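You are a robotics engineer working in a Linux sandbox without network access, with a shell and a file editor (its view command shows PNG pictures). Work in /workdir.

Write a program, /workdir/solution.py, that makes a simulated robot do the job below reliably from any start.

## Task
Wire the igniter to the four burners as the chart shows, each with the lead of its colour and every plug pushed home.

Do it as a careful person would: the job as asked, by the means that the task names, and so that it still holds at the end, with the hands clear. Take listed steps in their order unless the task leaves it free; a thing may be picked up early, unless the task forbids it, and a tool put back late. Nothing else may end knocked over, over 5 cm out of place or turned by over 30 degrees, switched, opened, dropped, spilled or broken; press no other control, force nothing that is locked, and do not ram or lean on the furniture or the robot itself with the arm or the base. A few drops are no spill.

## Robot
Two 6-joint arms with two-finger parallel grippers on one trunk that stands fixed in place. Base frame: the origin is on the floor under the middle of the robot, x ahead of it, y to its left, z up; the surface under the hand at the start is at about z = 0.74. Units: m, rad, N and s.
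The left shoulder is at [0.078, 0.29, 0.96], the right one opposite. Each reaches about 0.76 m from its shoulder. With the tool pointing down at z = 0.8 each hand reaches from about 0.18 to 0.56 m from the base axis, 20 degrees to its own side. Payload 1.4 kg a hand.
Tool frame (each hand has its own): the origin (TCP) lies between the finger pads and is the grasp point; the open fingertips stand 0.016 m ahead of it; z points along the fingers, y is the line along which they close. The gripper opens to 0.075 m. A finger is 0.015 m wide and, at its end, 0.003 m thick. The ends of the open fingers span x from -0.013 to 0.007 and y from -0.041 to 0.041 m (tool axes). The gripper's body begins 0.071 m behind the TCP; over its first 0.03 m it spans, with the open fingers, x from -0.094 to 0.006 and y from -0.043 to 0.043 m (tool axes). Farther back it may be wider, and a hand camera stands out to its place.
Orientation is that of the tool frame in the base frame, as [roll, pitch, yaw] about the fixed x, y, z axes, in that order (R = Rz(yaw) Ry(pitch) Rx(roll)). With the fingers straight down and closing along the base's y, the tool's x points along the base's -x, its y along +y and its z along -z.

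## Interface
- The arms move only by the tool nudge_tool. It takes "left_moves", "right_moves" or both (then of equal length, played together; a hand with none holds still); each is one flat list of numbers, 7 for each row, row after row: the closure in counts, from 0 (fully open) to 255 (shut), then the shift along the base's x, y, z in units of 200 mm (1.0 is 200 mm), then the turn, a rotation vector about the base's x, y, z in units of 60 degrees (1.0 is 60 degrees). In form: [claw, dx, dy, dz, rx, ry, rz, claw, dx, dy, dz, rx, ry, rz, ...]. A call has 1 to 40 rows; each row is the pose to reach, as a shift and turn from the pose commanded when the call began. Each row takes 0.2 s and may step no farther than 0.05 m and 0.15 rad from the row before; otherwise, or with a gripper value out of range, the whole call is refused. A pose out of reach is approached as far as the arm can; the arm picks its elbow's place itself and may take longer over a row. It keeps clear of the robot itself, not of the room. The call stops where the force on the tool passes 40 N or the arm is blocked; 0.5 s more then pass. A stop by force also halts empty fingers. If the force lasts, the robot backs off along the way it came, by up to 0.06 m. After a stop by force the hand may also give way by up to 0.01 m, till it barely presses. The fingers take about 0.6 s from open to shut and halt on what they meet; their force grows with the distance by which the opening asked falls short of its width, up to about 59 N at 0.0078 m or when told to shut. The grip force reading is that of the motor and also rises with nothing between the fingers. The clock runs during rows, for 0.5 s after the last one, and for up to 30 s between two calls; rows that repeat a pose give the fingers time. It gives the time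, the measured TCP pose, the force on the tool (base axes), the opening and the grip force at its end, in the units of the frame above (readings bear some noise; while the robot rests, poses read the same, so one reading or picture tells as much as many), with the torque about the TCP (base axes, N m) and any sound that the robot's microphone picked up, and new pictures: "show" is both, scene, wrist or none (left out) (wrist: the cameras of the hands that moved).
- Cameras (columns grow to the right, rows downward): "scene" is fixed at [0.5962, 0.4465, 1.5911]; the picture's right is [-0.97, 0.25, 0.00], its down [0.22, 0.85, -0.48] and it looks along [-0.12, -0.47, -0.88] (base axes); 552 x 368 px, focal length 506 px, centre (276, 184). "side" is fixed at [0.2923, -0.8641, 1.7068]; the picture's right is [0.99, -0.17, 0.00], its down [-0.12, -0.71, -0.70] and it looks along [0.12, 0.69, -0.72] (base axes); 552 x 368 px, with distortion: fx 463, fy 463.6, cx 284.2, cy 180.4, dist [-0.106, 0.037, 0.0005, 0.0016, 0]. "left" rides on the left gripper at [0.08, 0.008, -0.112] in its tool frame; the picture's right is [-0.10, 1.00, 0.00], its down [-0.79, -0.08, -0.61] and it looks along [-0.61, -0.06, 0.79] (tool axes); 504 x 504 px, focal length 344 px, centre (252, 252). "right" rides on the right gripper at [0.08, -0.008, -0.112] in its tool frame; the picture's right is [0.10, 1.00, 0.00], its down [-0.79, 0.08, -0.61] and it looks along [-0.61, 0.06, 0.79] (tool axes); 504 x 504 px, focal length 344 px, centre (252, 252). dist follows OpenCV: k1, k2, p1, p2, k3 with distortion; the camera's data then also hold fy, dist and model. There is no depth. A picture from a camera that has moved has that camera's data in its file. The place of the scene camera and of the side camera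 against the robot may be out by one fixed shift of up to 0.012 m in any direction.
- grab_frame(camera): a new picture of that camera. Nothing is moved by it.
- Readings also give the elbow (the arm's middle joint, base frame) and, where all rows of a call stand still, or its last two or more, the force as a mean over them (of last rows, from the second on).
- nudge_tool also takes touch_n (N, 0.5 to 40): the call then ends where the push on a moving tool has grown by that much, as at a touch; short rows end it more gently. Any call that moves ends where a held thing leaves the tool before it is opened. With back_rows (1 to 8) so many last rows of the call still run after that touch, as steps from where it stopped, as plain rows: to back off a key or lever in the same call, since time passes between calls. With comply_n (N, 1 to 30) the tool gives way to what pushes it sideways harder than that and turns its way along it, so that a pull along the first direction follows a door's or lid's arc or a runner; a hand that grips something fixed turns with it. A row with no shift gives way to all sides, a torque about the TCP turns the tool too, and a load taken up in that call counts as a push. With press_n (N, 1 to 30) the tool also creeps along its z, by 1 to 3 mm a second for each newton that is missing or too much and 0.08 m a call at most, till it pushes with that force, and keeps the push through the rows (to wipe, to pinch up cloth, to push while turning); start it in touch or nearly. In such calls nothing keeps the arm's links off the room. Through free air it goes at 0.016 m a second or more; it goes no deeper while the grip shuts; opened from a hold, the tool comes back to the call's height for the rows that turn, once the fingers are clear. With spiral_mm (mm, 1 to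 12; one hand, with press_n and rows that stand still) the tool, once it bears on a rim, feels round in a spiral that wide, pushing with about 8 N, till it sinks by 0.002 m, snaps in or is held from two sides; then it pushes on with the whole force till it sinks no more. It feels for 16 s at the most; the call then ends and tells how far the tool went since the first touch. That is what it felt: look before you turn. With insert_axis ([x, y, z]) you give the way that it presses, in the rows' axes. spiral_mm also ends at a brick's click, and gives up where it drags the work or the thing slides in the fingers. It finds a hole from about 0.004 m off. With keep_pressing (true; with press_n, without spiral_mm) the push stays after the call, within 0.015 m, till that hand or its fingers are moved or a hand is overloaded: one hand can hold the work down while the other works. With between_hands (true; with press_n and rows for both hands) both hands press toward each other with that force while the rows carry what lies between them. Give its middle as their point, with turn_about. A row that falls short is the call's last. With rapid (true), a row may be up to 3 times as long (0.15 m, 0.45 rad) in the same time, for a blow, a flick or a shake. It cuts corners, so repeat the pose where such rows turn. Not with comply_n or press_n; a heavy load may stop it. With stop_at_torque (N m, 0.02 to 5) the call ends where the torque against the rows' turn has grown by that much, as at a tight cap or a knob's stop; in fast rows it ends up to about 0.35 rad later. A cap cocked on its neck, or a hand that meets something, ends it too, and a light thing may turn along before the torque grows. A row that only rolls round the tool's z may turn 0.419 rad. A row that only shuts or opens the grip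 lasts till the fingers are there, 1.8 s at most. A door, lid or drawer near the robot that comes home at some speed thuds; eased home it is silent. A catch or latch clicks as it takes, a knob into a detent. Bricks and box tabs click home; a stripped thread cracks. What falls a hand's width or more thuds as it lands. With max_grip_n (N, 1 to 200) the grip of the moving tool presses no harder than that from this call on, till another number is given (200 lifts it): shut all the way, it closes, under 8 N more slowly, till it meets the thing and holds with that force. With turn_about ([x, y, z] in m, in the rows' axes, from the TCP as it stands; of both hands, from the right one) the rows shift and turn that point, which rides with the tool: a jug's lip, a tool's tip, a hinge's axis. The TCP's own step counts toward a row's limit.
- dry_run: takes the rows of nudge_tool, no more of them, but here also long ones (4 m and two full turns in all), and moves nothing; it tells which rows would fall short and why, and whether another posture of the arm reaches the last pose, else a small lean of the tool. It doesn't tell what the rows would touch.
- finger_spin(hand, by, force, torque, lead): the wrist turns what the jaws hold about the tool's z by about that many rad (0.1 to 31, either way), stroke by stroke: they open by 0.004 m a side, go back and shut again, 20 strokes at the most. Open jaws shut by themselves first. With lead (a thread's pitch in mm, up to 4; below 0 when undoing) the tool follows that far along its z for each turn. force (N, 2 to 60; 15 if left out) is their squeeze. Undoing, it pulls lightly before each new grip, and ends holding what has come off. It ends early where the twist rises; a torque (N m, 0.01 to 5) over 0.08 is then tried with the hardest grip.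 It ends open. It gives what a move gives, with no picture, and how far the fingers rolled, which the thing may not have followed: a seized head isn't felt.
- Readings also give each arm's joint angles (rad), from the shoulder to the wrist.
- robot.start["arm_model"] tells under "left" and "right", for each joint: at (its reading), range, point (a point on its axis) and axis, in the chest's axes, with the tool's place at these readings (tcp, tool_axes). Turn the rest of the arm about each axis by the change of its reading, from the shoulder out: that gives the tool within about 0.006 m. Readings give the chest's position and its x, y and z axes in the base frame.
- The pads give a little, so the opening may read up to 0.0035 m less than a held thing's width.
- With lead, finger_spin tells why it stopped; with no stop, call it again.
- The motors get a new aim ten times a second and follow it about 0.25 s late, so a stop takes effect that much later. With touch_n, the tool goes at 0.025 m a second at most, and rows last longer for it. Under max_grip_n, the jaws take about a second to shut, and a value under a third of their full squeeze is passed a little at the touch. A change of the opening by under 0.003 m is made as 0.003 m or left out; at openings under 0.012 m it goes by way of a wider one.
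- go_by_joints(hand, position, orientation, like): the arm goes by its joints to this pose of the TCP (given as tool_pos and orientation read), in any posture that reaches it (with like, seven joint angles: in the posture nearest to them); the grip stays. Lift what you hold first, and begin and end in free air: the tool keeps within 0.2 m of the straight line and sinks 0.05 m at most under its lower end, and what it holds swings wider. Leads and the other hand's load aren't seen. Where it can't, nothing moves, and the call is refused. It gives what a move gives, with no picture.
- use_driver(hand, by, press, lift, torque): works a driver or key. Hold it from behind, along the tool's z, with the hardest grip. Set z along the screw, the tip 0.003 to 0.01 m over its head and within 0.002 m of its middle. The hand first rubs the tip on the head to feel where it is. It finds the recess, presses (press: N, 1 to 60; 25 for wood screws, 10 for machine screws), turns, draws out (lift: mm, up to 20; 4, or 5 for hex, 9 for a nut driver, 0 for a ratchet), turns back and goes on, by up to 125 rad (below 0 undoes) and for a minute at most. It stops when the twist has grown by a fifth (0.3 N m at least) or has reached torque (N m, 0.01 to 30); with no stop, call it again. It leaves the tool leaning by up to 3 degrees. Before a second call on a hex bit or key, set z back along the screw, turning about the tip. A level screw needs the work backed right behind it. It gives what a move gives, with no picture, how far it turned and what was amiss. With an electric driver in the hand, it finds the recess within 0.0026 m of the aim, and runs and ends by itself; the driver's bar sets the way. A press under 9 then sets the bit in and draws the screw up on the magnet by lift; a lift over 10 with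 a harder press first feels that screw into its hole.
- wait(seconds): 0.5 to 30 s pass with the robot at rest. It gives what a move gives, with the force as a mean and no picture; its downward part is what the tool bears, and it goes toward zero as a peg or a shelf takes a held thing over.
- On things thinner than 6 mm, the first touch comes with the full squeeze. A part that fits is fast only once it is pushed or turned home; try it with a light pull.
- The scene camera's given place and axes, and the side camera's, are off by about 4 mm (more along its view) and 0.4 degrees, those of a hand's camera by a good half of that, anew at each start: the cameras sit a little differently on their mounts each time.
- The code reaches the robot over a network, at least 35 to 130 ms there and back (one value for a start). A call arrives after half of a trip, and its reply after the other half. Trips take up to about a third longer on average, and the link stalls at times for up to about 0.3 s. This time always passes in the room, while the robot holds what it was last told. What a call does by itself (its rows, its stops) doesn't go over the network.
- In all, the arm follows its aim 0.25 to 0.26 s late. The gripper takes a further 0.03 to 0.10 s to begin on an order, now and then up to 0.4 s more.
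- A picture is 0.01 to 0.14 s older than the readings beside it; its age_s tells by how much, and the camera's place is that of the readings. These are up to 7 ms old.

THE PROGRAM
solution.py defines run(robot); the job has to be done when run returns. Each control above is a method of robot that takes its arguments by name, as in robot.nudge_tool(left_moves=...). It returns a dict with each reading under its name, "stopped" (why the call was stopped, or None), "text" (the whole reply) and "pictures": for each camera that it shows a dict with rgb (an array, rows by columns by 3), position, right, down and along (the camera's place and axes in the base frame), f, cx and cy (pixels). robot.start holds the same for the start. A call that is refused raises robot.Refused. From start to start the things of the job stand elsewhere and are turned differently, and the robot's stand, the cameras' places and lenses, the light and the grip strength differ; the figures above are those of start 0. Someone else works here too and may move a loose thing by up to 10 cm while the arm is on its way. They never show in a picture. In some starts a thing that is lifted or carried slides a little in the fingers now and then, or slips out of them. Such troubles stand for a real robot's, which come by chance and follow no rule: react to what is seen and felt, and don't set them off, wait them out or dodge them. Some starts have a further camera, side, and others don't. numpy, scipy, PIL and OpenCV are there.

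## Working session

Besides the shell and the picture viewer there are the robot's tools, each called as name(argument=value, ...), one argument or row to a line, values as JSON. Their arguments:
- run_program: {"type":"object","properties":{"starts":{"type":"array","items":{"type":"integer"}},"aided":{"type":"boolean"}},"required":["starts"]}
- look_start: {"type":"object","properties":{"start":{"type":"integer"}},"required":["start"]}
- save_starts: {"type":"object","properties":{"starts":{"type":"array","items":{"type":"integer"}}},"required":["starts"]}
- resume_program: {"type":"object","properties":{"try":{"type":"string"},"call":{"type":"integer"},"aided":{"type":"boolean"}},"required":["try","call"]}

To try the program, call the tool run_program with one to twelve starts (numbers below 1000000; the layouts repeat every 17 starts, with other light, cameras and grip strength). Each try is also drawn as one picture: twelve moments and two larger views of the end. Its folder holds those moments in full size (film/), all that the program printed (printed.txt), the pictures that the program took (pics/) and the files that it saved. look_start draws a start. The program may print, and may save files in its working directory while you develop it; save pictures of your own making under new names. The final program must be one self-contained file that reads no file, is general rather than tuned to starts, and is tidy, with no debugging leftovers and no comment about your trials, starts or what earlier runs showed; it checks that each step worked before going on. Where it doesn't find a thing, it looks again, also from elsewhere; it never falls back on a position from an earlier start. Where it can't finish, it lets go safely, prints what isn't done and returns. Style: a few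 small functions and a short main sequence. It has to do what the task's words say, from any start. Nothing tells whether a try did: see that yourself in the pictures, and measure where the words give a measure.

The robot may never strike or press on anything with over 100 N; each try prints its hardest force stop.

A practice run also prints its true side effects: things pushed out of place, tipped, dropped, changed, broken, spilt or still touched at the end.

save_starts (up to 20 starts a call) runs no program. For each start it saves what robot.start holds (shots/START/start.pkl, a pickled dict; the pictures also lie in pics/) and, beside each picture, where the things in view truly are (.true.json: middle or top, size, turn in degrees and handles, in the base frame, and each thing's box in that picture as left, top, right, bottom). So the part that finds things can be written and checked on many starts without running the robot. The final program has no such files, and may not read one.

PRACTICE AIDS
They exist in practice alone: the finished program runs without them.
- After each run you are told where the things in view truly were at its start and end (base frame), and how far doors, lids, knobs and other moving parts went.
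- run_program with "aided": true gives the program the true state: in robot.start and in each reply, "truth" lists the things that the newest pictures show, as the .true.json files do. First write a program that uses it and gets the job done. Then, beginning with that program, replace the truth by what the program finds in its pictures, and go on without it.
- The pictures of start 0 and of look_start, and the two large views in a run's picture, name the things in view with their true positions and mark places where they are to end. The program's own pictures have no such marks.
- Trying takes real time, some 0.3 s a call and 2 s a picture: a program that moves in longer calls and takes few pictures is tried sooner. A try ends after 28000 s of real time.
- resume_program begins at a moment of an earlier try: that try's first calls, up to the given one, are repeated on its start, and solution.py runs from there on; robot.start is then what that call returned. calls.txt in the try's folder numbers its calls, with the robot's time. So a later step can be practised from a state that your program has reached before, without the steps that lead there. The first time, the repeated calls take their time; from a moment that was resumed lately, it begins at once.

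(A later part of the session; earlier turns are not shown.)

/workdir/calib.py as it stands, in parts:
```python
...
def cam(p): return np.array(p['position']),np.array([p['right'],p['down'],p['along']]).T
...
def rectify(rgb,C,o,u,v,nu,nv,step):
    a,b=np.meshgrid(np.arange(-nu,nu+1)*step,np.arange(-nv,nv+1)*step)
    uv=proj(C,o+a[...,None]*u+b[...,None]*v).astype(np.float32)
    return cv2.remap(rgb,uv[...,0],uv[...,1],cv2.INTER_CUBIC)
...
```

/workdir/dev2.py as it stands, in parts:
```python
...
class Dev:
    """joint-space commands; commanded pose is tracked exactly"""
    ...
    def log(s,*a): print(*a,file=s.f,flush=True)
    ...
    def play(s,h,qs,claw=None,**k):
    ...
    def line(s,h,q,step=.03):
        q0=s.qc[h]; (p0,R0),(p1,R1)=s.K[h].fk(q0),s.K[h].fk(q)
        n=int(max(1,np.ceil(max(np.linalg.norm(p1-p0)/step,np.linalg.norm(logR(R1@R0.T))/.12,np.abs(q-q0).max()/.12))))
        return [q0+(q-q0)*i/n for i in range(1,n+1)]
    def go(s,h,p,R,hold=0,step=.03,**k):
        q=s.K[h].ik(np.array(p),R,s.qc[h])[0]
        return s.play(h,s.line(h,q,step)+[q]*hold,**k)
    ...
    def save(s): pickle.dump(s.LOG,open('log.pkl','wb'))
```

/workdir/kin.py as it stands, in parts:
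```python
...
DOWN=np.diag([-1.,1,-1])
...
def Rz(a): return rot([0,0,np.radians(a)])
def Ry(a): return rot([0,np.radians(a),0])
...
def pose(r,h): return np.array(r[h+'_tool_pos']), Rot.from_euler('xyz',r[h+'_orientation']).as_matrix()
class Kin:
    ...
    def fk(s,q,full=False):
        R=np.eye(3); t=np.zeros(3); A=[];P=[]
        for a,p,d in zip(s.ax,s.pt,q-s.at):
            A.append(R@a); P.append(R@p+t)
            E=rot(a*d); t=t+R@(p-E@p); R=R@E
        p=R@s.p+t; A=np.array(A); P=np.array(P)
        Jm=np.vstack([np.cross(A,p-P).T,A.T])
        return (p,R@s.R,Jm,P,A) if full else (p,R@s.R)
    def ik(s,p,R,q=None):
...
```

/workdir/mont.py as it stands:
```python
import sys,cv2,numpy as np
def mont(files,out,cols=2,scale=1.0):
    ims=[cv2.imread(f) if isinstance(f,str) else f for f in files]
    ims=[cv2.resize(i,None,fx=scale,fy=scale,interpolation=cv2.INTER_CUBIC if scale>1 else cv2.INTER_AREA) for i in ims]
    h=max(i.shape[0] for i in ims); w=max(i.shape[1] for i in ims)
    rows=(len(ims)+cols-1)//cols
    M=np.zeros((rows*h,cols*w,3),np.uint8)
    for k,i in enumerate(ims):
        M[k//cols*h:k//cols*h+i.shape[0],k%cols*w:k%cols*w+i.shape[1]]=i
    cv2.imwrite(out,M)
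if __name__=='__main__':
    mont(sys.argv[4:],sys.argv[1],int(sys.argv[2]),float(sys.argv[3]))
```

```bash
cd /workdir; cat runs/007*/log.txt
```

```text
plain mean [-1.7  0.8 -0.8] sd [1.14 1.37 1.8 ] q [-0.7 -1.7  6.1 -0.7 -2.3  0.9] [3.2 6.  5.4 5.8 1.5 3.6] z [-1.3 -3.   0.7 -0.1 -2.  -2.7  2.  -3.4  0.5  1.2]
slow mean [ 0.4 -0.2  0.8] sd [1.27 0.94 1.93] q [-1.  -0.5 -2.8  2.9 -2.2 -0.6] [2.4 6.8 5.9 4.8 1.6 3.3] z [ 2.  -0.  -2.9  2.5  0.8  1.5 -2.6  2.6  1.9  2.1]
a2n8 mean [-0.1 -0.3 -0.1] sd [0.42 0.53 0.62] q [ 1.   1.5 -2.3  2.5  0.8  1.4] [0.8 2.4 3.6 3.6 1.2 2.3] z [-0.1 -0.4  0.2 -0.6  0.9 -1.2 -0.4 -0.2  0.1  0.9]
a4n10 mean [0.2 0.4 0.2] sd [0.52 0.79 1.16] q [-0.6 -0.4 -0.1  0.3  0.8 -0.9] [1.6 3.  3.4 3.3 1.5 2.1] z [ 0.2  2.3 -0.8 -1.7 -0.7  0.3  1.7  1.1 -0.  -0.5]
a2n6r2 mean [-0.4 -0.  -0.5] sd [0.9  0.75 1.22] q [ 1.2  1.3 -0.3  1.   1.7  0.4] [1.5 3.4 4.5 3.1 1.8 1.7] z [ 2.   0.1 -1.9  0.3 -1.9  0.1  0.1 -1.3 -0.1 -2.1]
a2n20 mean [-0.  -0.  -0.2] sd [0.38 0.33 0.42] q [ 0.   1.  -0.9  0.8 -0.3  0.4] [0.9 1.5 2.1 2.2 1.4 1.6] z [-0.3  0.1 -0.4  0.   0.6 -0.7  0.1 -1.  -0.2 -0.4]
a1.2n10r2 mean [-0.3 -0.3 -0.2] sd [0.92 0.37 0.96] q [ 1.2  0.2  0.5 -0.5  0.8  0.9] [1.5 1.7 3.6 3.  2.1 1.4] z [-0.5  0.4  0.4  0.7 -2.7  0.6 -0.   0.5 -0.7 -0.4]
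plain mean [-1.3 -0.1  0.1] sd [1.25 0.99 1.57] q [-0.4 -2.   2.2  2.3 -6.1 -3.3] [2.6 6.5 4.5 3.9 1.9 3.4] z [ 1.3 -2.   2.2  0.7 -1.2 -1.4  2.2 -2.2  0.9  0.8]
slow mean [0.6 0.1 1.2] sd [0.77 0.69 1.91] q [-2.6 -1.8 -2.4  2.4 -5.4 -6. ] [1.9 6.2 4.6 4.1 1.7 3. ] z [ 3.3  1.2 -2.1  3.   0.8  1.1 -2.2  3.5  1.6  1.9]
a2n8 mean [-0.2 -0.1 -0.3] sd [0.67 0.33 0.59] q [ 0.5  0.6  0.1 -0.2 -0.1 -1.1] [1.1 1.8 2.9 2.6 2.3 1.3] z [ 0.5 -0.4 -1.4 -0.7 -0.8 -0.3  0.7  0.1 -0.2 -0. ]
a4n10 mean [-0.3  0.2 -0.6] sd [0.42 0.57 0.79] q [ 0.4  0.4  2.1 -2.3  0.8 -1.2] [1.3 1.9 1.2 2.2 1.5 1.9] z [-0.6  0.1 -0.3 -2.4 -0.7 -0.9 -0.8 -1.2  0.6  0.2]
a2n6r2 mean [-0.  -0.3 -0.4] sd [0.47 0.31 0.72] q [ 0.7  1.4 -0.3 -1.   0.2 -0.1] [1.  1.9 2.7 3.4 1.4 1.1] z [-1.   0.9 -1.4 -0.5 -1.4  0.4 -0.7 -0.6  0.2 -0.2]
a2n20 mean [-0.1 -0.3 -0.1] sd [0.35 0.22 0.67] q [ 1.1  0.9 -1.3  1.1  1.   0.6] [1.  1.4 1.9 2.4 1.2 1.4] z [ 0.1 -0.   0.7  1.1 -0.1 -0.9 -0.  -1.4 -0.1 -0.1]
a1.2n10r2 mean [-0.1 -0.3 -0.2] sd [0.49 0.49 0.97] q [ 0.2  0.7 -0.5  0.1 -0.9  0.5] [1.2 2.4 2.6 2.3 1.9 1.9] z [-2.5  0.2 -1.3 -0.   0.5 -0.4  0.2  0.5  0.6  0.8]
```

```bash
cd /workdir; cat > solution.py <<'E'
import sys; sys.path.insert(0,'/workdir')
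from dev2 import *
def run(robot):
    D=Dev(robot); h='left'
    D.go('right',[.25,-.3,1.],DOWN)
    R=Ry(-30)@DOWN; p=np.array([.43,.01,.785]); K=D.K[h]
    D.go(h,p+[0,0,.03],R,claw=255); D.go(h,p,R)
    B=np.array([4,10,-16,12,3,5])*.001
    def dith(q,a,n,rep=1,end=0): 
        return [q+B*(a+(end-a)*i/n)*(-1)**i for i in range(n) for _ in range(rep)]+[q]*4
    q=K.ik(p+[.04,0,0],R,D.qc[h])[0]
    D.play(h,D.line(h,q,.008)+dith(q,2,8))
    q0=D.q(h); P,Q,Jm,_,_=K.fk(q0,True); tip=Q@np.array([-.01,0,.016]); kp=np.array([80,80,80,10,10,10.])
    for F in [(3,0,0),(6,0,0),(10,0,0),(15,0,0),(20,0,0),(20,3,0),(20,-3,0),(20,0,3),(20,0,-3),(10,0,0),(3,0,0)]:
        q=q0+Jm.T@np.r_[F,np.cross(tip,F)]/kp
        r=D.play(h,D.line(h,q,.02)+dith(q,2,8))
        tau=-K.fk(D.q(h),True)[2].T@np.r_[r['left_wrist_force'],r['left_torque']]
        D.log('    ',F,'tau',tau.round(2),'kp',(tau/(q-D.q(h))).round(0))
    D.go(h,p,R,step=.02)
    D.save()
E
```

```text
(no output)
```

run_program(
  starts=[0],
)

```text
start 0: the program ran to its end; ended at 47 s after 16 calls; force stops 1, the hardest at 40 N; side effects: none; picture: runs/008_start0/film.png
truly, at the start (base frame, m): red ignition lead middle [0.377, 0.01, 0.743]; red lead plug middle [0.379, 0.207, 0.746], turned 2.0 degrees; red lead plug middle [0.391, -0.186, 0.746], turned -178.0 degrees; yellow ignition lead middle [0.337, -0.075, 0.743]; yellow lead plug middle [0.296, 0.117, 0.746], turned 13.0 degrees; yellow lead plug middle [0.393, -0.264, 0.746], turned -166.0 degrees; blue ignition lead middle [0.322, 0.09, 0.744]; blue lead plug middle [0.333, 0.287, 0.746], turned -2.0 degrees; blue lead plug middle [0.292, -0.103, 0.747], turned 156.0 degrees; white ignition lead middle [0.431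, 0.039, 0.743]; white lead plug middle [0.45, 0.235, 0.746], turned -3.0 degrees; white lead plug middle [0.428, -0.158, 0.746], turned 177.0 degrees
truly, at the end (base frame, m): red ignition lead middle [0.377, 0.01, 0.743]; red lead plug middle [0.379, 0.207, 0.746], turned 2.0 degrees; red lead plug middle [0.391, -0.186, 0.746], turned -178.0 degrees; yellow ignition lead middle [0.337, -0.075, 0.743]; yellow lead plug middle [0.296, 0.117, 0.746], turned 13.0 degrees; yellow lead plug middle [0.393, -0.264, 0.746], turned -166.0 degrees; blue ignition lead middle [0.322, 0.09, 0.744]; blue lead plug middle [0.333, 0.287, 0.746], turned -2.0 degrees; blue lead plug middle [0.292, -0.103, 0.747], turned 156.0 degrees; white ignition lead middle [0.431, 0.039, 0.743]; white lead plug middle [0.45, 0.235, 0.746], turned -3.0 degrees; white lead plug middle [0.428, -0.158, 0.746], turned 177.0 degrees; wiring chart middle [0.745, 0.008, 0.873], turned -79.0 degrees
```

```bash
cd /workdir; cat runs/008*/log.txt
```

```text
1 right t 2.0 read [ 0.2515 -0.3009  0.9991] [-0.1 -0.3  0. ] qerr [-3  1  2 -8  2 -3] F [2.1, 0.5, 0.6] w 0.075 
2 left t 4.4 read [0.4294 0.0127 0.8167] [ -0.1 -30.1   0.1] qerr [ -3 -13  15  -6  -1  -3] F [-1.0, 1.5, 0.2] w 0.0 
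3 left t 5.4 read [0.431  0.0106 0.7857] [ -0.2 -30.2   0.1] qerr [-3 -3  4 -6 -1 -3] F [0.8, -0.7, 1.0] w 0.0 
4 left t 9.6 read [0.4566 0.0122 0.7868] [  1.5 -27.6  -1.6] qerr [ 11 -13   3  57  -8  -1] F [-5.05, 1.93, 3.06] w 0.0 
5 left t 12.8 read [0.457  0.0128 0.7875] [  2.1 -27.8  -1.9] qerr [ 12   6   6  63 -22  -3] F [-2.86, -0.86, -0.15] w 0.0 
     (3, 0, 0) tau [-1.09 -0.06 -0.69 -0.53  0.29  0.01] kp [ 88.  11. 107.   8.  13.   3.]
6 left t 16.2 read [0.4584 0.0131 0.7879] [  2.3 -28.5  -1.9] qerr [ 25   9  24 107 -42  -4] F [-5.15, -1.12, -0.08] w 0.0 
     (6, 0, 0) tau [-2.05 -0.4  -1.11 -0.75  0.54  0.  ] kp [83. 47. 46.  7. 13.  1.]
7 left t 19.6 read [0.46   0.014  0.7882] [  2.3 -29.   -1.9] qerr [ 37  13  44 173 -79  -7] F [-10.62, 0.22, 0.34] w 0.0 
     (10, 0, 0) tau [-2.8  -1.03 -2.65 -1.73  0.75  0.07] kp [75. 80. 60. 10.  9. 10.]
8 left t 23.0 read [0.4616 0.0153 0.7889] [  2.9 -29.2  -1.9] qerr [  55   25   54  276 -120   -6] F [-16.06, 0.8, 0.54] w 0.0 
     (15, 0, 0) tau [-4.17 -1.56 -3.8  -2.45  1.13  0.05] kp [76. 63. 70.  9.  9.  9.]
9 left t 26.9 read [0.4494 0.021  0.7842] [  4.  -25.9  -3.3] qerr [  71   35   74  421 -196  -14] F [-19.66, 0.6, -0.54] w 0.0 ['stops so far: 1', 'stopped in row 14 (left hand): the arm was blocked (hand on something outside); the commanded pose is now the measured one']
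     (20, 0, 0) tau [ 0.05 -0.36 -0.66 -0.46  0.04  0.06] kp [-1. 10.  9.  1.  0.  4.]
10 left t 30.2 read [0.4539 0.0299 0.7814] [  6.2 -26.8  -2.4] qerr [  80   42   62  381 -198   10] F [-2.69, -0.27, 1.48] w 0.0 ['stops so far: 1']
     (20, 3, 0) tau [-1.29  0.55  0.18 -0.03  0.35 -0.05] kp [ 16. -13.  -3.   0.   2.   5.]
11 left t 33.9 read [ 0.4602 -0.002   0.798 ] [ -0.1 -30.8  -3.2] qerr [  77   14   96  370 -158  -36] F [-0.38, 0.18, -0.65] w 0.0 ['stops so far: 1']
     (20, -3, 0) tau [-0.04 -0.71 -0.72 -0.34  0.02  0.01] kp [ 1. 52.  7.  1.  0.  0.]
12 left t 37.2 read [0.4624 0.0107 0.8043] [  1.4 -30.9  -1.5] qerr [  79    9  103  377 -182   -6] F [-2.53, 0.67, -0.67] w 0.0 ['stops so far: 1']
     (20, 0, 3) tau [-0.56 -0.55 -0.86 -0.48  0.19 -0.01] kp [ 7. 62.  8.  1.  1. -1.]
13 left t 38.4 read [0.4597 0.0109 0.7985] [  2.2 -29.7  -2.2] qerr [  80   -8   65  357 -166   -8] F [0.8, -0.5, -0.2] w 0.0 ['stops so far: 2, the hardest at 40 N', 'stopped in row 3 (left hand): the force on the tool passed its limit at 40 N (the readings are from after the stop); the commanded pose is now the measured one']
     (20, 0, -3) tau [ 0.04  0.01  0.22  0.16  0.   -0.02] kp [-1.  2. -3. -0.  0. -2.]
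14 left t 42.2 read [0.4107 0.0053 0.7634] [  4.8 -18.2  -8.7] qerr [  90   72    7  321 -167  -31] F [-0.52, 0.55, 0.09] w 0.0 ['stops so far: 2, the hardest at 40 N']
     (10, 0, 0) tau [-0.03 -0.06 -0.12 -0.08 -0.02  0.02] kp [ 0.  1. 18.  0. -0.  1.]
15 left t 45.8 read [0.4015 0.0033 0.7603] [  5.8 -15.3 -11.3] qerr [  77   86  -56  245 -114  -58] F [3.31, 2.37, 7.62] w 0.0 ['stops so far: 2, the hardest at 40 N']
     (3, 0, 0) tau [ 1.84  3.79  2.31  0.35 -0.8   0.16] kp [-24. -44.  41.  -1.  -7.   3.]
16 left t 47.0 read [ 0.3906 -0.003   0.7606] [  5.  -20.4 -10.4] qerr [ 61  93 -99 166 -66 -68] F [7.7, 2.5, 10.3] w 0.0 ['stops so far: 2, the hardest at 40 N']
```

```bash
cd /workdir; cat > solution.py <<'E'
import sys; sys.path.insert(0,'/workdir')
from dev2 import *
def run(robot):
    D=Dev(robot)
    D.go('left',[.36,.16,.92],DOWN,claw=213)
    D.go('right',[.36,-.05,1.0],Rz(90)@Ry(-45)@DOWN,claw=255,show='wrist')
    D.go('left',[.40,.16,.92],Rz(-90)@DOWN,claw=213)
    robot.nudge_tool(right_moves=[255,0,0,0,0,0,0])
    r=robot.grab_frame(camera='right'); D.LOG.append(('right',r,0,0)); print(r.keys())
    D.save()
E
python3 - <<'E'
import pickle
from kin import *
st=pickle.load(open('shots/0/start.pkl','rb'))
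print(Kin(st,'right').ik(np.array([.36,-.05,1.0]),Rz(90)@Ry(-45)@DOWN), Kin(st,'left').ik(np.array([.4,.16,.92]),Rz(-90)@DOWN))
E
```

```text
(array([ 0.4988763 ,  0.14276525,  1.69145633,  0.8610538 ,  0.90091104,
       -0.91428703]), np.float64(0.6748362014412589)) (array([ 0.49609346,  0.45911328,  1.49656675,  1.1858428 ,  1.57081411,
       -1.07477113]), np.float64(0.35004719798765316))
```

run_program(
  starts=[0],
)

```text
start 0: the program ran to its end; ended at 9 s after 5 calls; force stops 0; side effects: none; picture: runs/009_start0/film.png
truly, at the start (base frame, m): red ignition lead middle [0.377, 0.01, 0.743]; red lead plug middle [0.379, 0.207, 0.746], turned 2.0 degrees; red lead plug middle [0.391, -0.186, 0.746], turned -178.0 degrees; yellow ignition lead middle [0.337, -0.075, 0.743]; yellow lead plug middle [0.296, 0.117, 0.746], turned 13.0 degrees; yellow lead plug middle [0.393, -0.264, 0.746], turned -166.0 degrees; blue ignition lead middle [0.322, 0.09, 0.744]; blue lead plug middle [0.333, 0.287, 0.746], turned -2.0 degrees; blue lead plug middle [0.292, -0.103, 0.747], turned 156.0 degrees; white ignition lead middle [0.431, 0.039, 0.743]; white lead plug middle [0.45, 0.235, 0.746], turned -3.0 degrees; white lead plug middle [0.428, -0.158, 0.746], turned 177.0 degrees
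truly, at the end (base frame, m): red ignition lead middle [0.377, 0.01, 0.743]; red lead plug middle [0.379, 0.207, 0.746], turned 2.0 degrees; red lead plug middle [0.391, -0.186, 0.746], turned -178.0 degrees; yellow ignition lead middle [0.337, -0.075, 0.743]; yellow lead plug middle [0.296, 0.117, 0.746], turned 13.0 degrees; yellow lead plug middle [0.393, -0.264, 0.746], turned -166.0 degrees; blue ignition lead middle [0.322, 0.09, 0.744]; blue lead plug middle [0.333, 0.287, 0.746], turned -2.0 degrees; blue lead plug middle [0.292, -0.103, 0.747], turned 156.0 degrees; white ignition lead middle [0.431, 0.039, 0.743]; white lead plug middle [0.45, 0.235, 0.746], turned -3.0 degrees; white lead plug middle [0.428, -0.158, 0.746], turned 177.0 degrees; wiring chart middle [0.745, 0.008, 0.873], turned -79.0 degrees
dict_keys(['stopped', 'text', 'taken', 'pictures'])
```

```bash
cd /workdir; cat runs/009*/log.txt; cat > tmp.py <<'E'
from calib import *
from mont import mont
L=pickle.load(open('runs/009_start0/log.pkl','rb'))
ims=[]
for k,(u,v) in ((1,(0,2)),(3,(1,2))):
    r=L[k][1]; rr=L[k][1] if k==1 else L[2][1]; P,R=pose(rr,'left'); p=r['pictures']['right']
    im=rectify(p['rgb'],cam(p),P+R@[-.02*(k==1),0,-.06],R[:,u],R[:,v],450,400,.0003)[...,::-1].copy()
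    for i in range(-13,14): 
        x=int(450+(i*.01+.02*(k==1))/.0003); cv2.line(im,(x,0),(x,800),(0,0,255) if i==0 else (0,200,200),1) if i%2==0 else 0
        y=int(400+(i*.01)/.0003); cv2.line(im,(0,y),(900,y),(0,0,255) if i==6 else (0,200,200),1) if i%2==0 else 0
    ims.append(im)
mont(ims,'v/a.png',2,.9)
E
python3 tmp.py
```

```text
1 left t 1.4 read [0.3595 0.1583 0.9235] [ 0.1 -0.4  0.1] qerr [ 6 -7 -5  6  4  8] F [-0.5, -0.1, 0.6] w 0.0119 
2 right t 5.0 read [ 0.3612 -0.05    0.9996] [  0.5 -44.6  89.3] qerr [  1   9 -12   8   6   6] F [-2.2, 0.1, 0.0] w 0.0 
3 left t 8.4 read [0.3999 0.161  0.9206] [  0.2   0.1 -89.5] qerr [-1 -3  3 -2  3  8] F [-3.1, 2.1, -2.0] w 0.0119 
```

View /workdir/v/a.png

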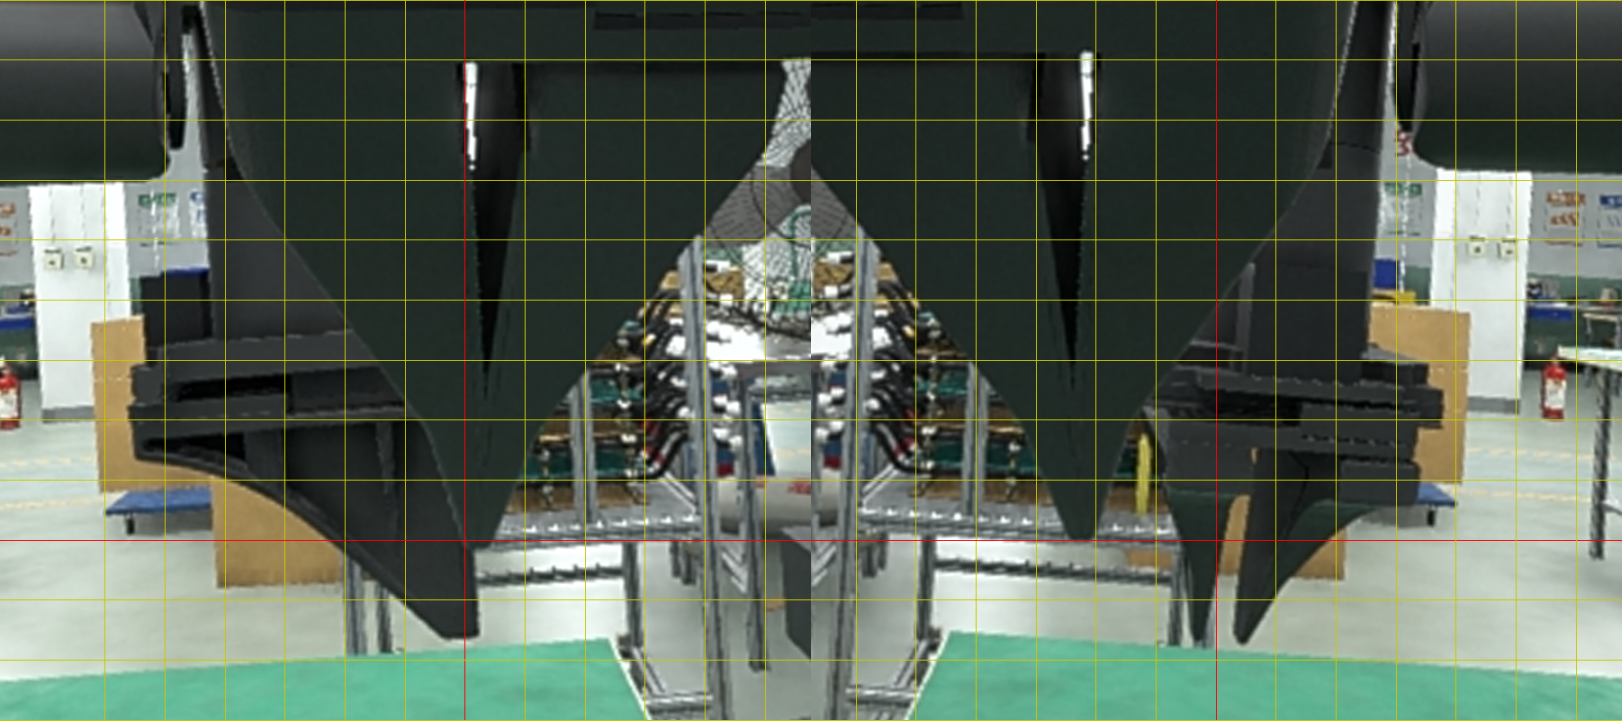

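```bash
cd /workdir; ls; cat kin.py; cat dev2.py; cat solution.py
```

```text
__pycache__
calib.py
calib2.py
calib3.py
calib4.py
dev1.py
dev2.py
kin.py
lastpics.py
mont.py
pics
runs
shots
solution.py
start0
tmp.py
v
import numpy as np
from scipy.spatial.transform import Rotation as Rot
J=[0,1,3,4,5,6]
DOWN=np.diag([-1.,1,-1])
def rot(v): return Rot.from_rotvec(v).as_matrix()
def Rz(a): return rot([0,0,np.radians(a)])
def Ry(a): return rot([0,np.radians(a),0])
def Rx(a): return rot([np.radians(a),0,0])
def logR(R): return Rot.from_matrix(R).as_rotvec()
def pose(r,h): return np.array(r[h+'_tool_pos']), Rot.from_euler('xyz',r[h+'_orientation']).as_matrix()
class Kin:
    def __init__(s,start,h):
        m=start['arm_model'][h]; c=np.array([0,0,.96])
        s.at=np.array(m['at'])[J]; s.rng=np.array(m['range'])[J]
        s.pt=np.array(m['point'])[J]+c; s.ax=np.array(m['axis'])[J]; s.ax/=np.linalg.norm(s.ax,axis=1)[:,None]
        s.p=np.array(m['tcp'])+c; s.R=Rot.from_matrix(np.array(m['tool_axes']).T).as_matrix()
    def fk(s,q,full=False):
        R=np.eye(3); t=np.zeros(3); A=[];P=[]
        for a,p,d in zip(s.ax,s.pt,q-s.at):
            A.append(R@a); P.append(R@p+t)
            E=rot(a*d); t=t+R@(p-E@p); R=R@E
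        p=R@s.p+t; A=np.array(A); P=np.array(P)
        Jm=np.vstack([np.cross(A,p-P).T,A.T])
        return (p,R@s.R,Jm,P,A) if full else (p,R@s.R)
    def ik(s,p,R,q=None):
        q=np.array([.3*0+s.at[0],.6,1.4,.9,1.57,s.at[5]]) if q is None else q.copy()
        for i in range(60):
            P,Q,Jm,_,_=s.fk(q,True); e=np.r_[p-P,.2*logR(R@Q.T)]
            if np.linalg.norm(e)<1e-5: break
            Jm[3:]*=.2
            d=np.linalg.solve(Jm.T@Jm+1e-5*np.eye(6),Jm.T@e)
            q=q+d*min(1,.4/np.abs(d).max())
        margin=min((q-s.rng[:,0]).min(),(s.rng[:,1]-q).min())
        return q,(margin if np.linalg.norm(e)<1e-3 else -9)
import numpy as np, pickle
from kin import *
np.set_printoptions(suppress=True,linewidth=200)
class Dev:
    """joint-space commands; commanded pose is tracked exactly"""
    def __init__(s,robot,st=None):
        s.robot=robot; s.last=robot.start; st=st or robot.start
        s.K={h:Kin(st,h) for h in('left','right')}; s.LOG=[]; s.f=open('log.txt','w'); s.claw={'left':0,'right':0}
        s.qc={h:s.q(h) for h in s.K}; s.quiet=False
    def log(s,*a): print(*a,file=s.f,flush=True)
    def q(s,h): return s.K[h].ik(*pose(s.last,h),np.array(s.last[h+'_joint angles'])[J])[0]
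    def play(s,h,qs,claw=None,**k):
        if claw is not None: s.claw[h]=claw
        p0,R0=s.K[h].fk(s.qc[h]); rows=[]
        for q in qs:
            p,R=s.K[h].fk(q); rows+=[s.claw[h],*(p-p0)/.2,*logR(R@R0.T)/(np.pi/3)]
        r=s.robot.nudge_tool(**{h+'_moves':[float(x) for x in rows]},**k); s.last=r; s.qc[h]=qs[-1]; s.LOG.append((h,r,qs[-1],s.q(h)))
        extra=[x for x in r['text'].split('\n') if not x.startswith(('left_','right_','chest','t:','left joints','right joints'))]
        P,R=pose(r,h)
        if not s.quiet or extra: s.log(len(s.LOG),h,'t',r['t'],'read',P.round(4),np.degrees(Rot.from_matrix(R@DOWN.T).as_euler('xyz')).round(1),'qerr',((s.q(h)-qs[-1])*1000).round().astype(int),'F',r.get(h+'_mean force',r[h+'_wrist_force']),'w',r[h+'_gripper_width'],extra or '')
        return r
    def line(s,h,q,step=.03):
        q0=s.qc[h]; (p0,R0),(p1,R1)=s.K[h].fk(q0),s.K[h].fk(q)
        n=int(max(1,np.ceil(max(np.linalg.norm(p1-p0)/step,np.linalg.norm(logR(R1@R0.T))/.12,np.abs(q-q0).max()/.12))))
        return [q0+(q-q0)*i/n for i in range(1,n+1)]
    def go(s,h,p,R,hold=0,step=.03,**k):
        q=s.K[h].ik(np.array(p),R,s.qc[h])[0]
        return s.play(h,s.line(h,q,step)+[q]*hold,**k)
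    def truth(s,col):
        s.log('   truth',[(t['centre'],t['yaw'],t['tilt']) for t in s.last.get('truth',[]) if t['name']==col+' lead plug'])
    def save(s): pickle.dump(s.LOG,open('log.pkl','wb'))
import sys; sys.path.insert(0,'/workdir')
from dev2 import *
def run(robot):
    D=Dev(robot)
    D.go('left',[.36,.16,.92],DOWN,claw=213)
    D.go('right',[.36,-.05,1.0],Rz(90)@Ry(-45)@DOWN,claw=255,show='wrist')
    D.go('left',[.40,.16,.92],Rz(-90)@DOWN,claw=213)
    robot.nudge_tool(right_moves=[255,0,0,0,0,0,0])
    r=robot.grab_frame(camera='right'); D.LOG.append(('right',r,0,0)); print(r.keys())
    D.save()
```

```bash
cd /workdir; cat calib.py; cat calib3.py; cat calib4.py; ls runs; cat mont.py
```

```text
import pickle,cv2,numpy as np,sys
from kin import *
from scipy.optimize import least_squares
def cam(p): return np.array(p['position']),np.array([p['right'],p['down'],p['along']]).T
def proj(C,X,f=344.1):
    Y=(np.asarray(X)-C[0])@C[1]; return Y[...,:2]/Y[...,2:]*f+251.5
def ray(C,uv,f=344.1):
    d=np.concatenate([(np.asarray(uv,float)-251.5)/f,np.ones(np.shape(uv)[:-1]+(1,))],-1)@C[1].T; return d
def orange(rgb):
    hsv=cv2.cvtColor(rgb,cv2.COLOR_RGB2HSV)
    m=((hsv[...,0]>=5)&(hsv[...,0]<=16)&(hsv[...,1]>130)&(hsv[...,2]>70)).astype(np.uint8)
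    cs,hi=cv2.findContours(m,cv2.RETR_CCOMP,cv2.CHAIN_APPROX_NONE); out=[]
    for c,h in zip(cs,hi[0] if hi is not None else []):
        if h[3]<0 and h[2]>=0 and len(c)>15:
            (x,y),(a,b),t=cv2.fitEllipse(c)
            if abs(cv2.contourArea(c)/(a*b*np.pi/4)-1)<.1: out.append((x,y,max(a,b)))
    return np.array(sorted(out))
def rectify(rgb,C,o,u,v,nu,nv,step):
    a,b=np.meshgrid(np.arange(-nu,nu+1)*step,np.arange(-nv,nv+1)*step)
    uv=proj(C,o+a[...,None]*u+b[...,None]*v).astype(np.float32)
    return cv2.remap(rgb,uv[...,0],uv[...,1],cv2.INTER_CUBIC)
if __name__=='__main__':
  st,L=pickle.load(open('runs/003_start0/log.pkl','rb'))
  P=[(l[0],l[4]['pictures'][l[0]]) for l in L if l[4].get('pictures')]
  for i,(h,p) in enumerate(P):
    o=orange(p['rgb'])
    if len(o): 
        C=cam(p); d=ray(C,o[:,:2]); X=C[0]+d*((0.77-C[0][2])/d[:,2])[:,None]
        print(i,h,X[:,:2].round(3).tolist(),(o[:,2]/344*((X-C[0])@C[1][:,2])*1000).round(1))
from calib import *
from mont import mont
run=sys.argv[1]; x0=[float(a) for a in sys.argv[2:4]]
st,L=pickle.load(open(f'runs/{run}/log.pkl','rb'))
P=[(l[0],l[4]['pictures'][l[0]],np.array(l[4][l[0]+'_joint angles'])[J]) for l in L if l[4].get('pictures')]
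K={h:Kin(st,h) for h in('left','right')}
Y=np.array([.186,.118,.06,.02,-.02,-.06,-.118,-.186])
step=.0004
a,b=np.meshgrid(*[np.arange(-29,30)*step]*2); r=np.hypot(a,b)
T=cv2.GaussianBlur(((r<.0092)*1.-(r<.003)*1.3).astype(np.float32),(0,0),1.2)
def match(rgb,C,o,u,rad):
    n=29+int(rad/step); v=np.array([0,0,1.])
    uv=proj(C,o)
    if (o-C[0])@C[1][:,2]<.05 or uv.min()<15 or uv.max()>489: return None
    im=rectify(rgb[...,0].astype(np.float32),C,o,u,v,n,n,step)
    S=cv2.matchTemplate(im,T,cv2.TM_CCOEFF_NORMED); _,m,_,(i,j)=cv2.minMaxLoc(S)
    if m<.75 or min(i,j)==0 or max(i,j)==len(S)-1: return None
    di=.5*(S[j,i-1]-S[j,i+1])/(S[j,i-1]+S[j,i+1]-2*m); dj=.5*(S[j-1,i]-S[j+1,i])/(S[j-1,i]+S[j+1,i]-2*m)
    return proj(C,o+((i+di-n+29)*u+(j+dj-n+29)*v)*step),m
obs=[]
for i,(h,p,q) in enumerate(P):
    o=orange(p['rgb'])
    if len(o)==4:
        for k in range(4): obs.append((i,5-k,o[k,:2]))
def camof(x,h,p,q,mode):
    C=cam(p); P0,R0,Jm,pts,ax=K[h].fk(q,True); e=x[12:37] if h=='left' else x[37:62]
    dq=e[:6].copy()
    if 's' in mode:
        # gravity lever
        dq[1]+=e[12]*(np.cross(P0-pts[1],[0,0,-1])@ax[1]); dq[2]+=e[13]*(np.cross(P0-pts[2],[0,0,-1])@ax[2]); dq[3]+=e[14]*(np.cross(P0-pts[3],[0,0,-1])@ax[3])
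    if 'g' in mode: dq+=e[15:21]*(q-np.array([.5,.5,1.6,.8,1.6,.5]))
    P1,R1=K[h].fk(q+dq); D=R1@R0.T
    if 't' in mode: P1=P1+e[21:24]*.1
    c,R=P1+D@(C[0]-P0),D@C[1]
    if 'm' in mode: c=c+R@e[6:9]*.1; R=R@rot(e[9:12])
    return c,R
def ring(x,k):
    u=np.array([-np.sin(x[3]),np.cos(x[3]),0]); d=[x[4],x[5],0,0,0,0,-x[5],-x[4]][k]; n=np.array([u[1],-u[0],0])
    return x[:3]+u*(Y[k]+d)+n*(x[6] if k in(0,1,6,7) else 0)+np.array([0,0,x[7] if k in(0,1,6,7) else 0]),u
def res(x,mode):
    Cs={i:camof(x,*P[i],mode) for i in set(o[0] for o in obs)}
    r=np.array([proj(Cs[i],ring(x,k)[0])-uv for i,k,uv in obs]).ravel()
    return np.r_[r/.5,x[4:]/.04]
x=np.r_[x0,.77,np.zeros(59)]
for it,rad in enumerate((.008,.005,.004)):
    x=least_squares(res,x,loss='soft_l1',args=('m',),x_scale=.01,max_nfev=12).x
    obs=[];sc=[]
    for i,(h,p,q) in enumerate(P):
        C=camof(x,h,p,q,'m')
        for k in range(8):
            m=match(p['rgb'],C,*ring(x,k),rad)
            if m: obs.append((i,k,m[0])); sc.append(m[1])
    print(len(obs),np.percentile(sc,[5,50,95]))
np.set_printoptions(suppress=True,linewidth=200)
for mode in ('','m','ms','mg','mt','msgt'):
    s=least_squares(res,x,loss='soft_l1',args=(mode,),x_scale=.01,max_nfev=15); y=s.x
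    print(mode,'rms px',(np.std(s.fun[:2*len(obs)])*.5).round(2),y[:8].round(4))
    for e in(y[12:37],y[37:62]): print('   off',np.degrees(e[:6]).round(1),'mount',(e[6:9]*100).round(1),np.degrees(e[9:12]).round(2),'sag',e[12:15].round(3),'gain',e[15:21].round(3),'t',(e[21:24]*100).round(1))
pickle.dump((obs,x),open(f'runs/{run}/obs.pkl','wb'))
from calib import *
run=sys.argv[1]
st,L=pickle.load(open(f'runs/{run}/log.pkl','rb'))
P=[(l[0],l[4]['pictures'][l[0]],np.array(l[4][l[0]+'_joint angles'])[J],pose(l[4],l[0])) for l in L if l[4].get('pictures')]
K={h:Kin(st,h) for h in('left','right')}
obs,x0=pickle.load(open(f'runs/{run}/obs.pkl','rb'))
Y=np.array([.186,.118,.06,.02,-.02,-.06,-.118,-.186])
G={'o':(6,.04),'s':(3,.05),'r':(3,.06),'t':(3,.005),'m':(3,.002),'n':(3,.004),'g':(6,.02),'b':(6,.005),'w':(3,.05)}
def unpack(e,mode):
    d={};i=0
    for k,(n,s) in G.items():
        d[k]=e[i:i+n]*s if k in mode else np.zeros(n); i+=n*(k in mode)
    return d
PRE=[K[h].fk(q,True) for h,p,q,_ in P]
def camof(d,i):
    h,p,q,(Pr,Rr)=P[i]; C=cam(p); P0,R0,Jm,pts,ax=PRE[i]
    com=P0+R0@np.array([-.044,0,-.11]); lev=np.einsum('ij,ij->i',np.cross(com-pts,[0,0,-1]),ax)
    dq=d['o']+d['g']*(q-np.array([.5,.5,1.6,.8,1.6,.5]))+d['b']*np.tanh(lev/.01); dq[1:4]+=d['s']*lev[1:4]
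    P1,R1=K[h].fk(q+dq); P1=Pr+P1-P0; R1=rot(d['w'])@R1@R0.T@Rr
    P1=P1+R1@d['t']; R1=R1@rot(d['r'])
    return P1+R1@(Rr.T@(C[0]-Pr)+d['m']),R1@Rr.T@C[1]@rot(d['n'])
I=np.array([o[0] for o in obs]);Kk=np.array([o[1] for o in obs]);UV=np.array([o[2] for o in obs])
def res(x,mode):
    n=(len(x)-4)//2; d={'left':unpack(x[4:4+n],mode),'right':unpack(x[4+n:],mode)}
    X=x[:3]+Y[:,None]*np.array([-np.sin(x[3]),np.cos(x[3]),0]); r=np.zeros_like(UV)
    for i in set(I): r[I==i]=proj(camof(d[P[i][0]],i),X[Kk[I==i]])-UV[I==i]
    return np.r_[r.ravel()/.4,x[4:]]
np.set_printoptions(suppress=True,linewidth=200)
for mode in sys.argv[2:]:
    n=sum(G[k][0] for k in mode)
    s=least_squares(res,np.r_[x0[:4],np.zeros(2*n)],loss='soft_l1',args=(mode,),x_scale='jac',max_nfev=25); y=s.x
    print(mode,'cost',round(s.cost,1),'rms px',(np.std(s.fun[:2*len(obs)])*.4).round(2),y[:4].round(4))
    for e in(y[4:4+n],y[4+n:]):
        d=unpack(e,mode); print('    ',*[k+str((d[k]*(1000 if k in'tm' else 1 if k in 'sg' else 57.3)).round(3 if k in 'sg' else 1)) for k in mode])
r=s.fun[:2*len(obs)].reshape(-1,2)*.4
for i in sorted(set(I)): print(i,P[i][0],P[i][2].round(2),(I==i).sum(),r[I==i].mean(0).round(2),r[I==i].std(0).round(2),P[i][1]['age_s'])
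002_start0
003_start0
003_start9
004_start0
005_start0
006_start0
007_start0
007_start26
008_start0
009_start0
import sys,cv2,numpy as np
def mont(files,out,cols=2,scale=1.0):
    ims=[cv2.imread(f) if isinstance(f,str) else f for f in files]
    ims=[cv2.resize(i,None,fx=scale,fy=scale,interpolation=cv2.INTER_CUBIC if scale>1 else cv2.INTER_AREA) for i in ims]
    h=max(i.shape[0] for i in ims); w=max(i.shape[1] for i in ims)
    rows=(len(ims)+cols-1)//cols
    M=np.zeros((rows*h,cols*w,3),np.uint8)
    for k,i in enumerate(ims):
        M[k//cols*h:k//cols*h+i.shape[0],k%cols*w:k%cols*w+i.shape[1]]=i
    cv2.imwrite(out,M)
if __name__=='__main__':
    mont(sys.argv[4:],sys.argv[1],int(sys.argv[2]),float(sys.argv[3]))
```

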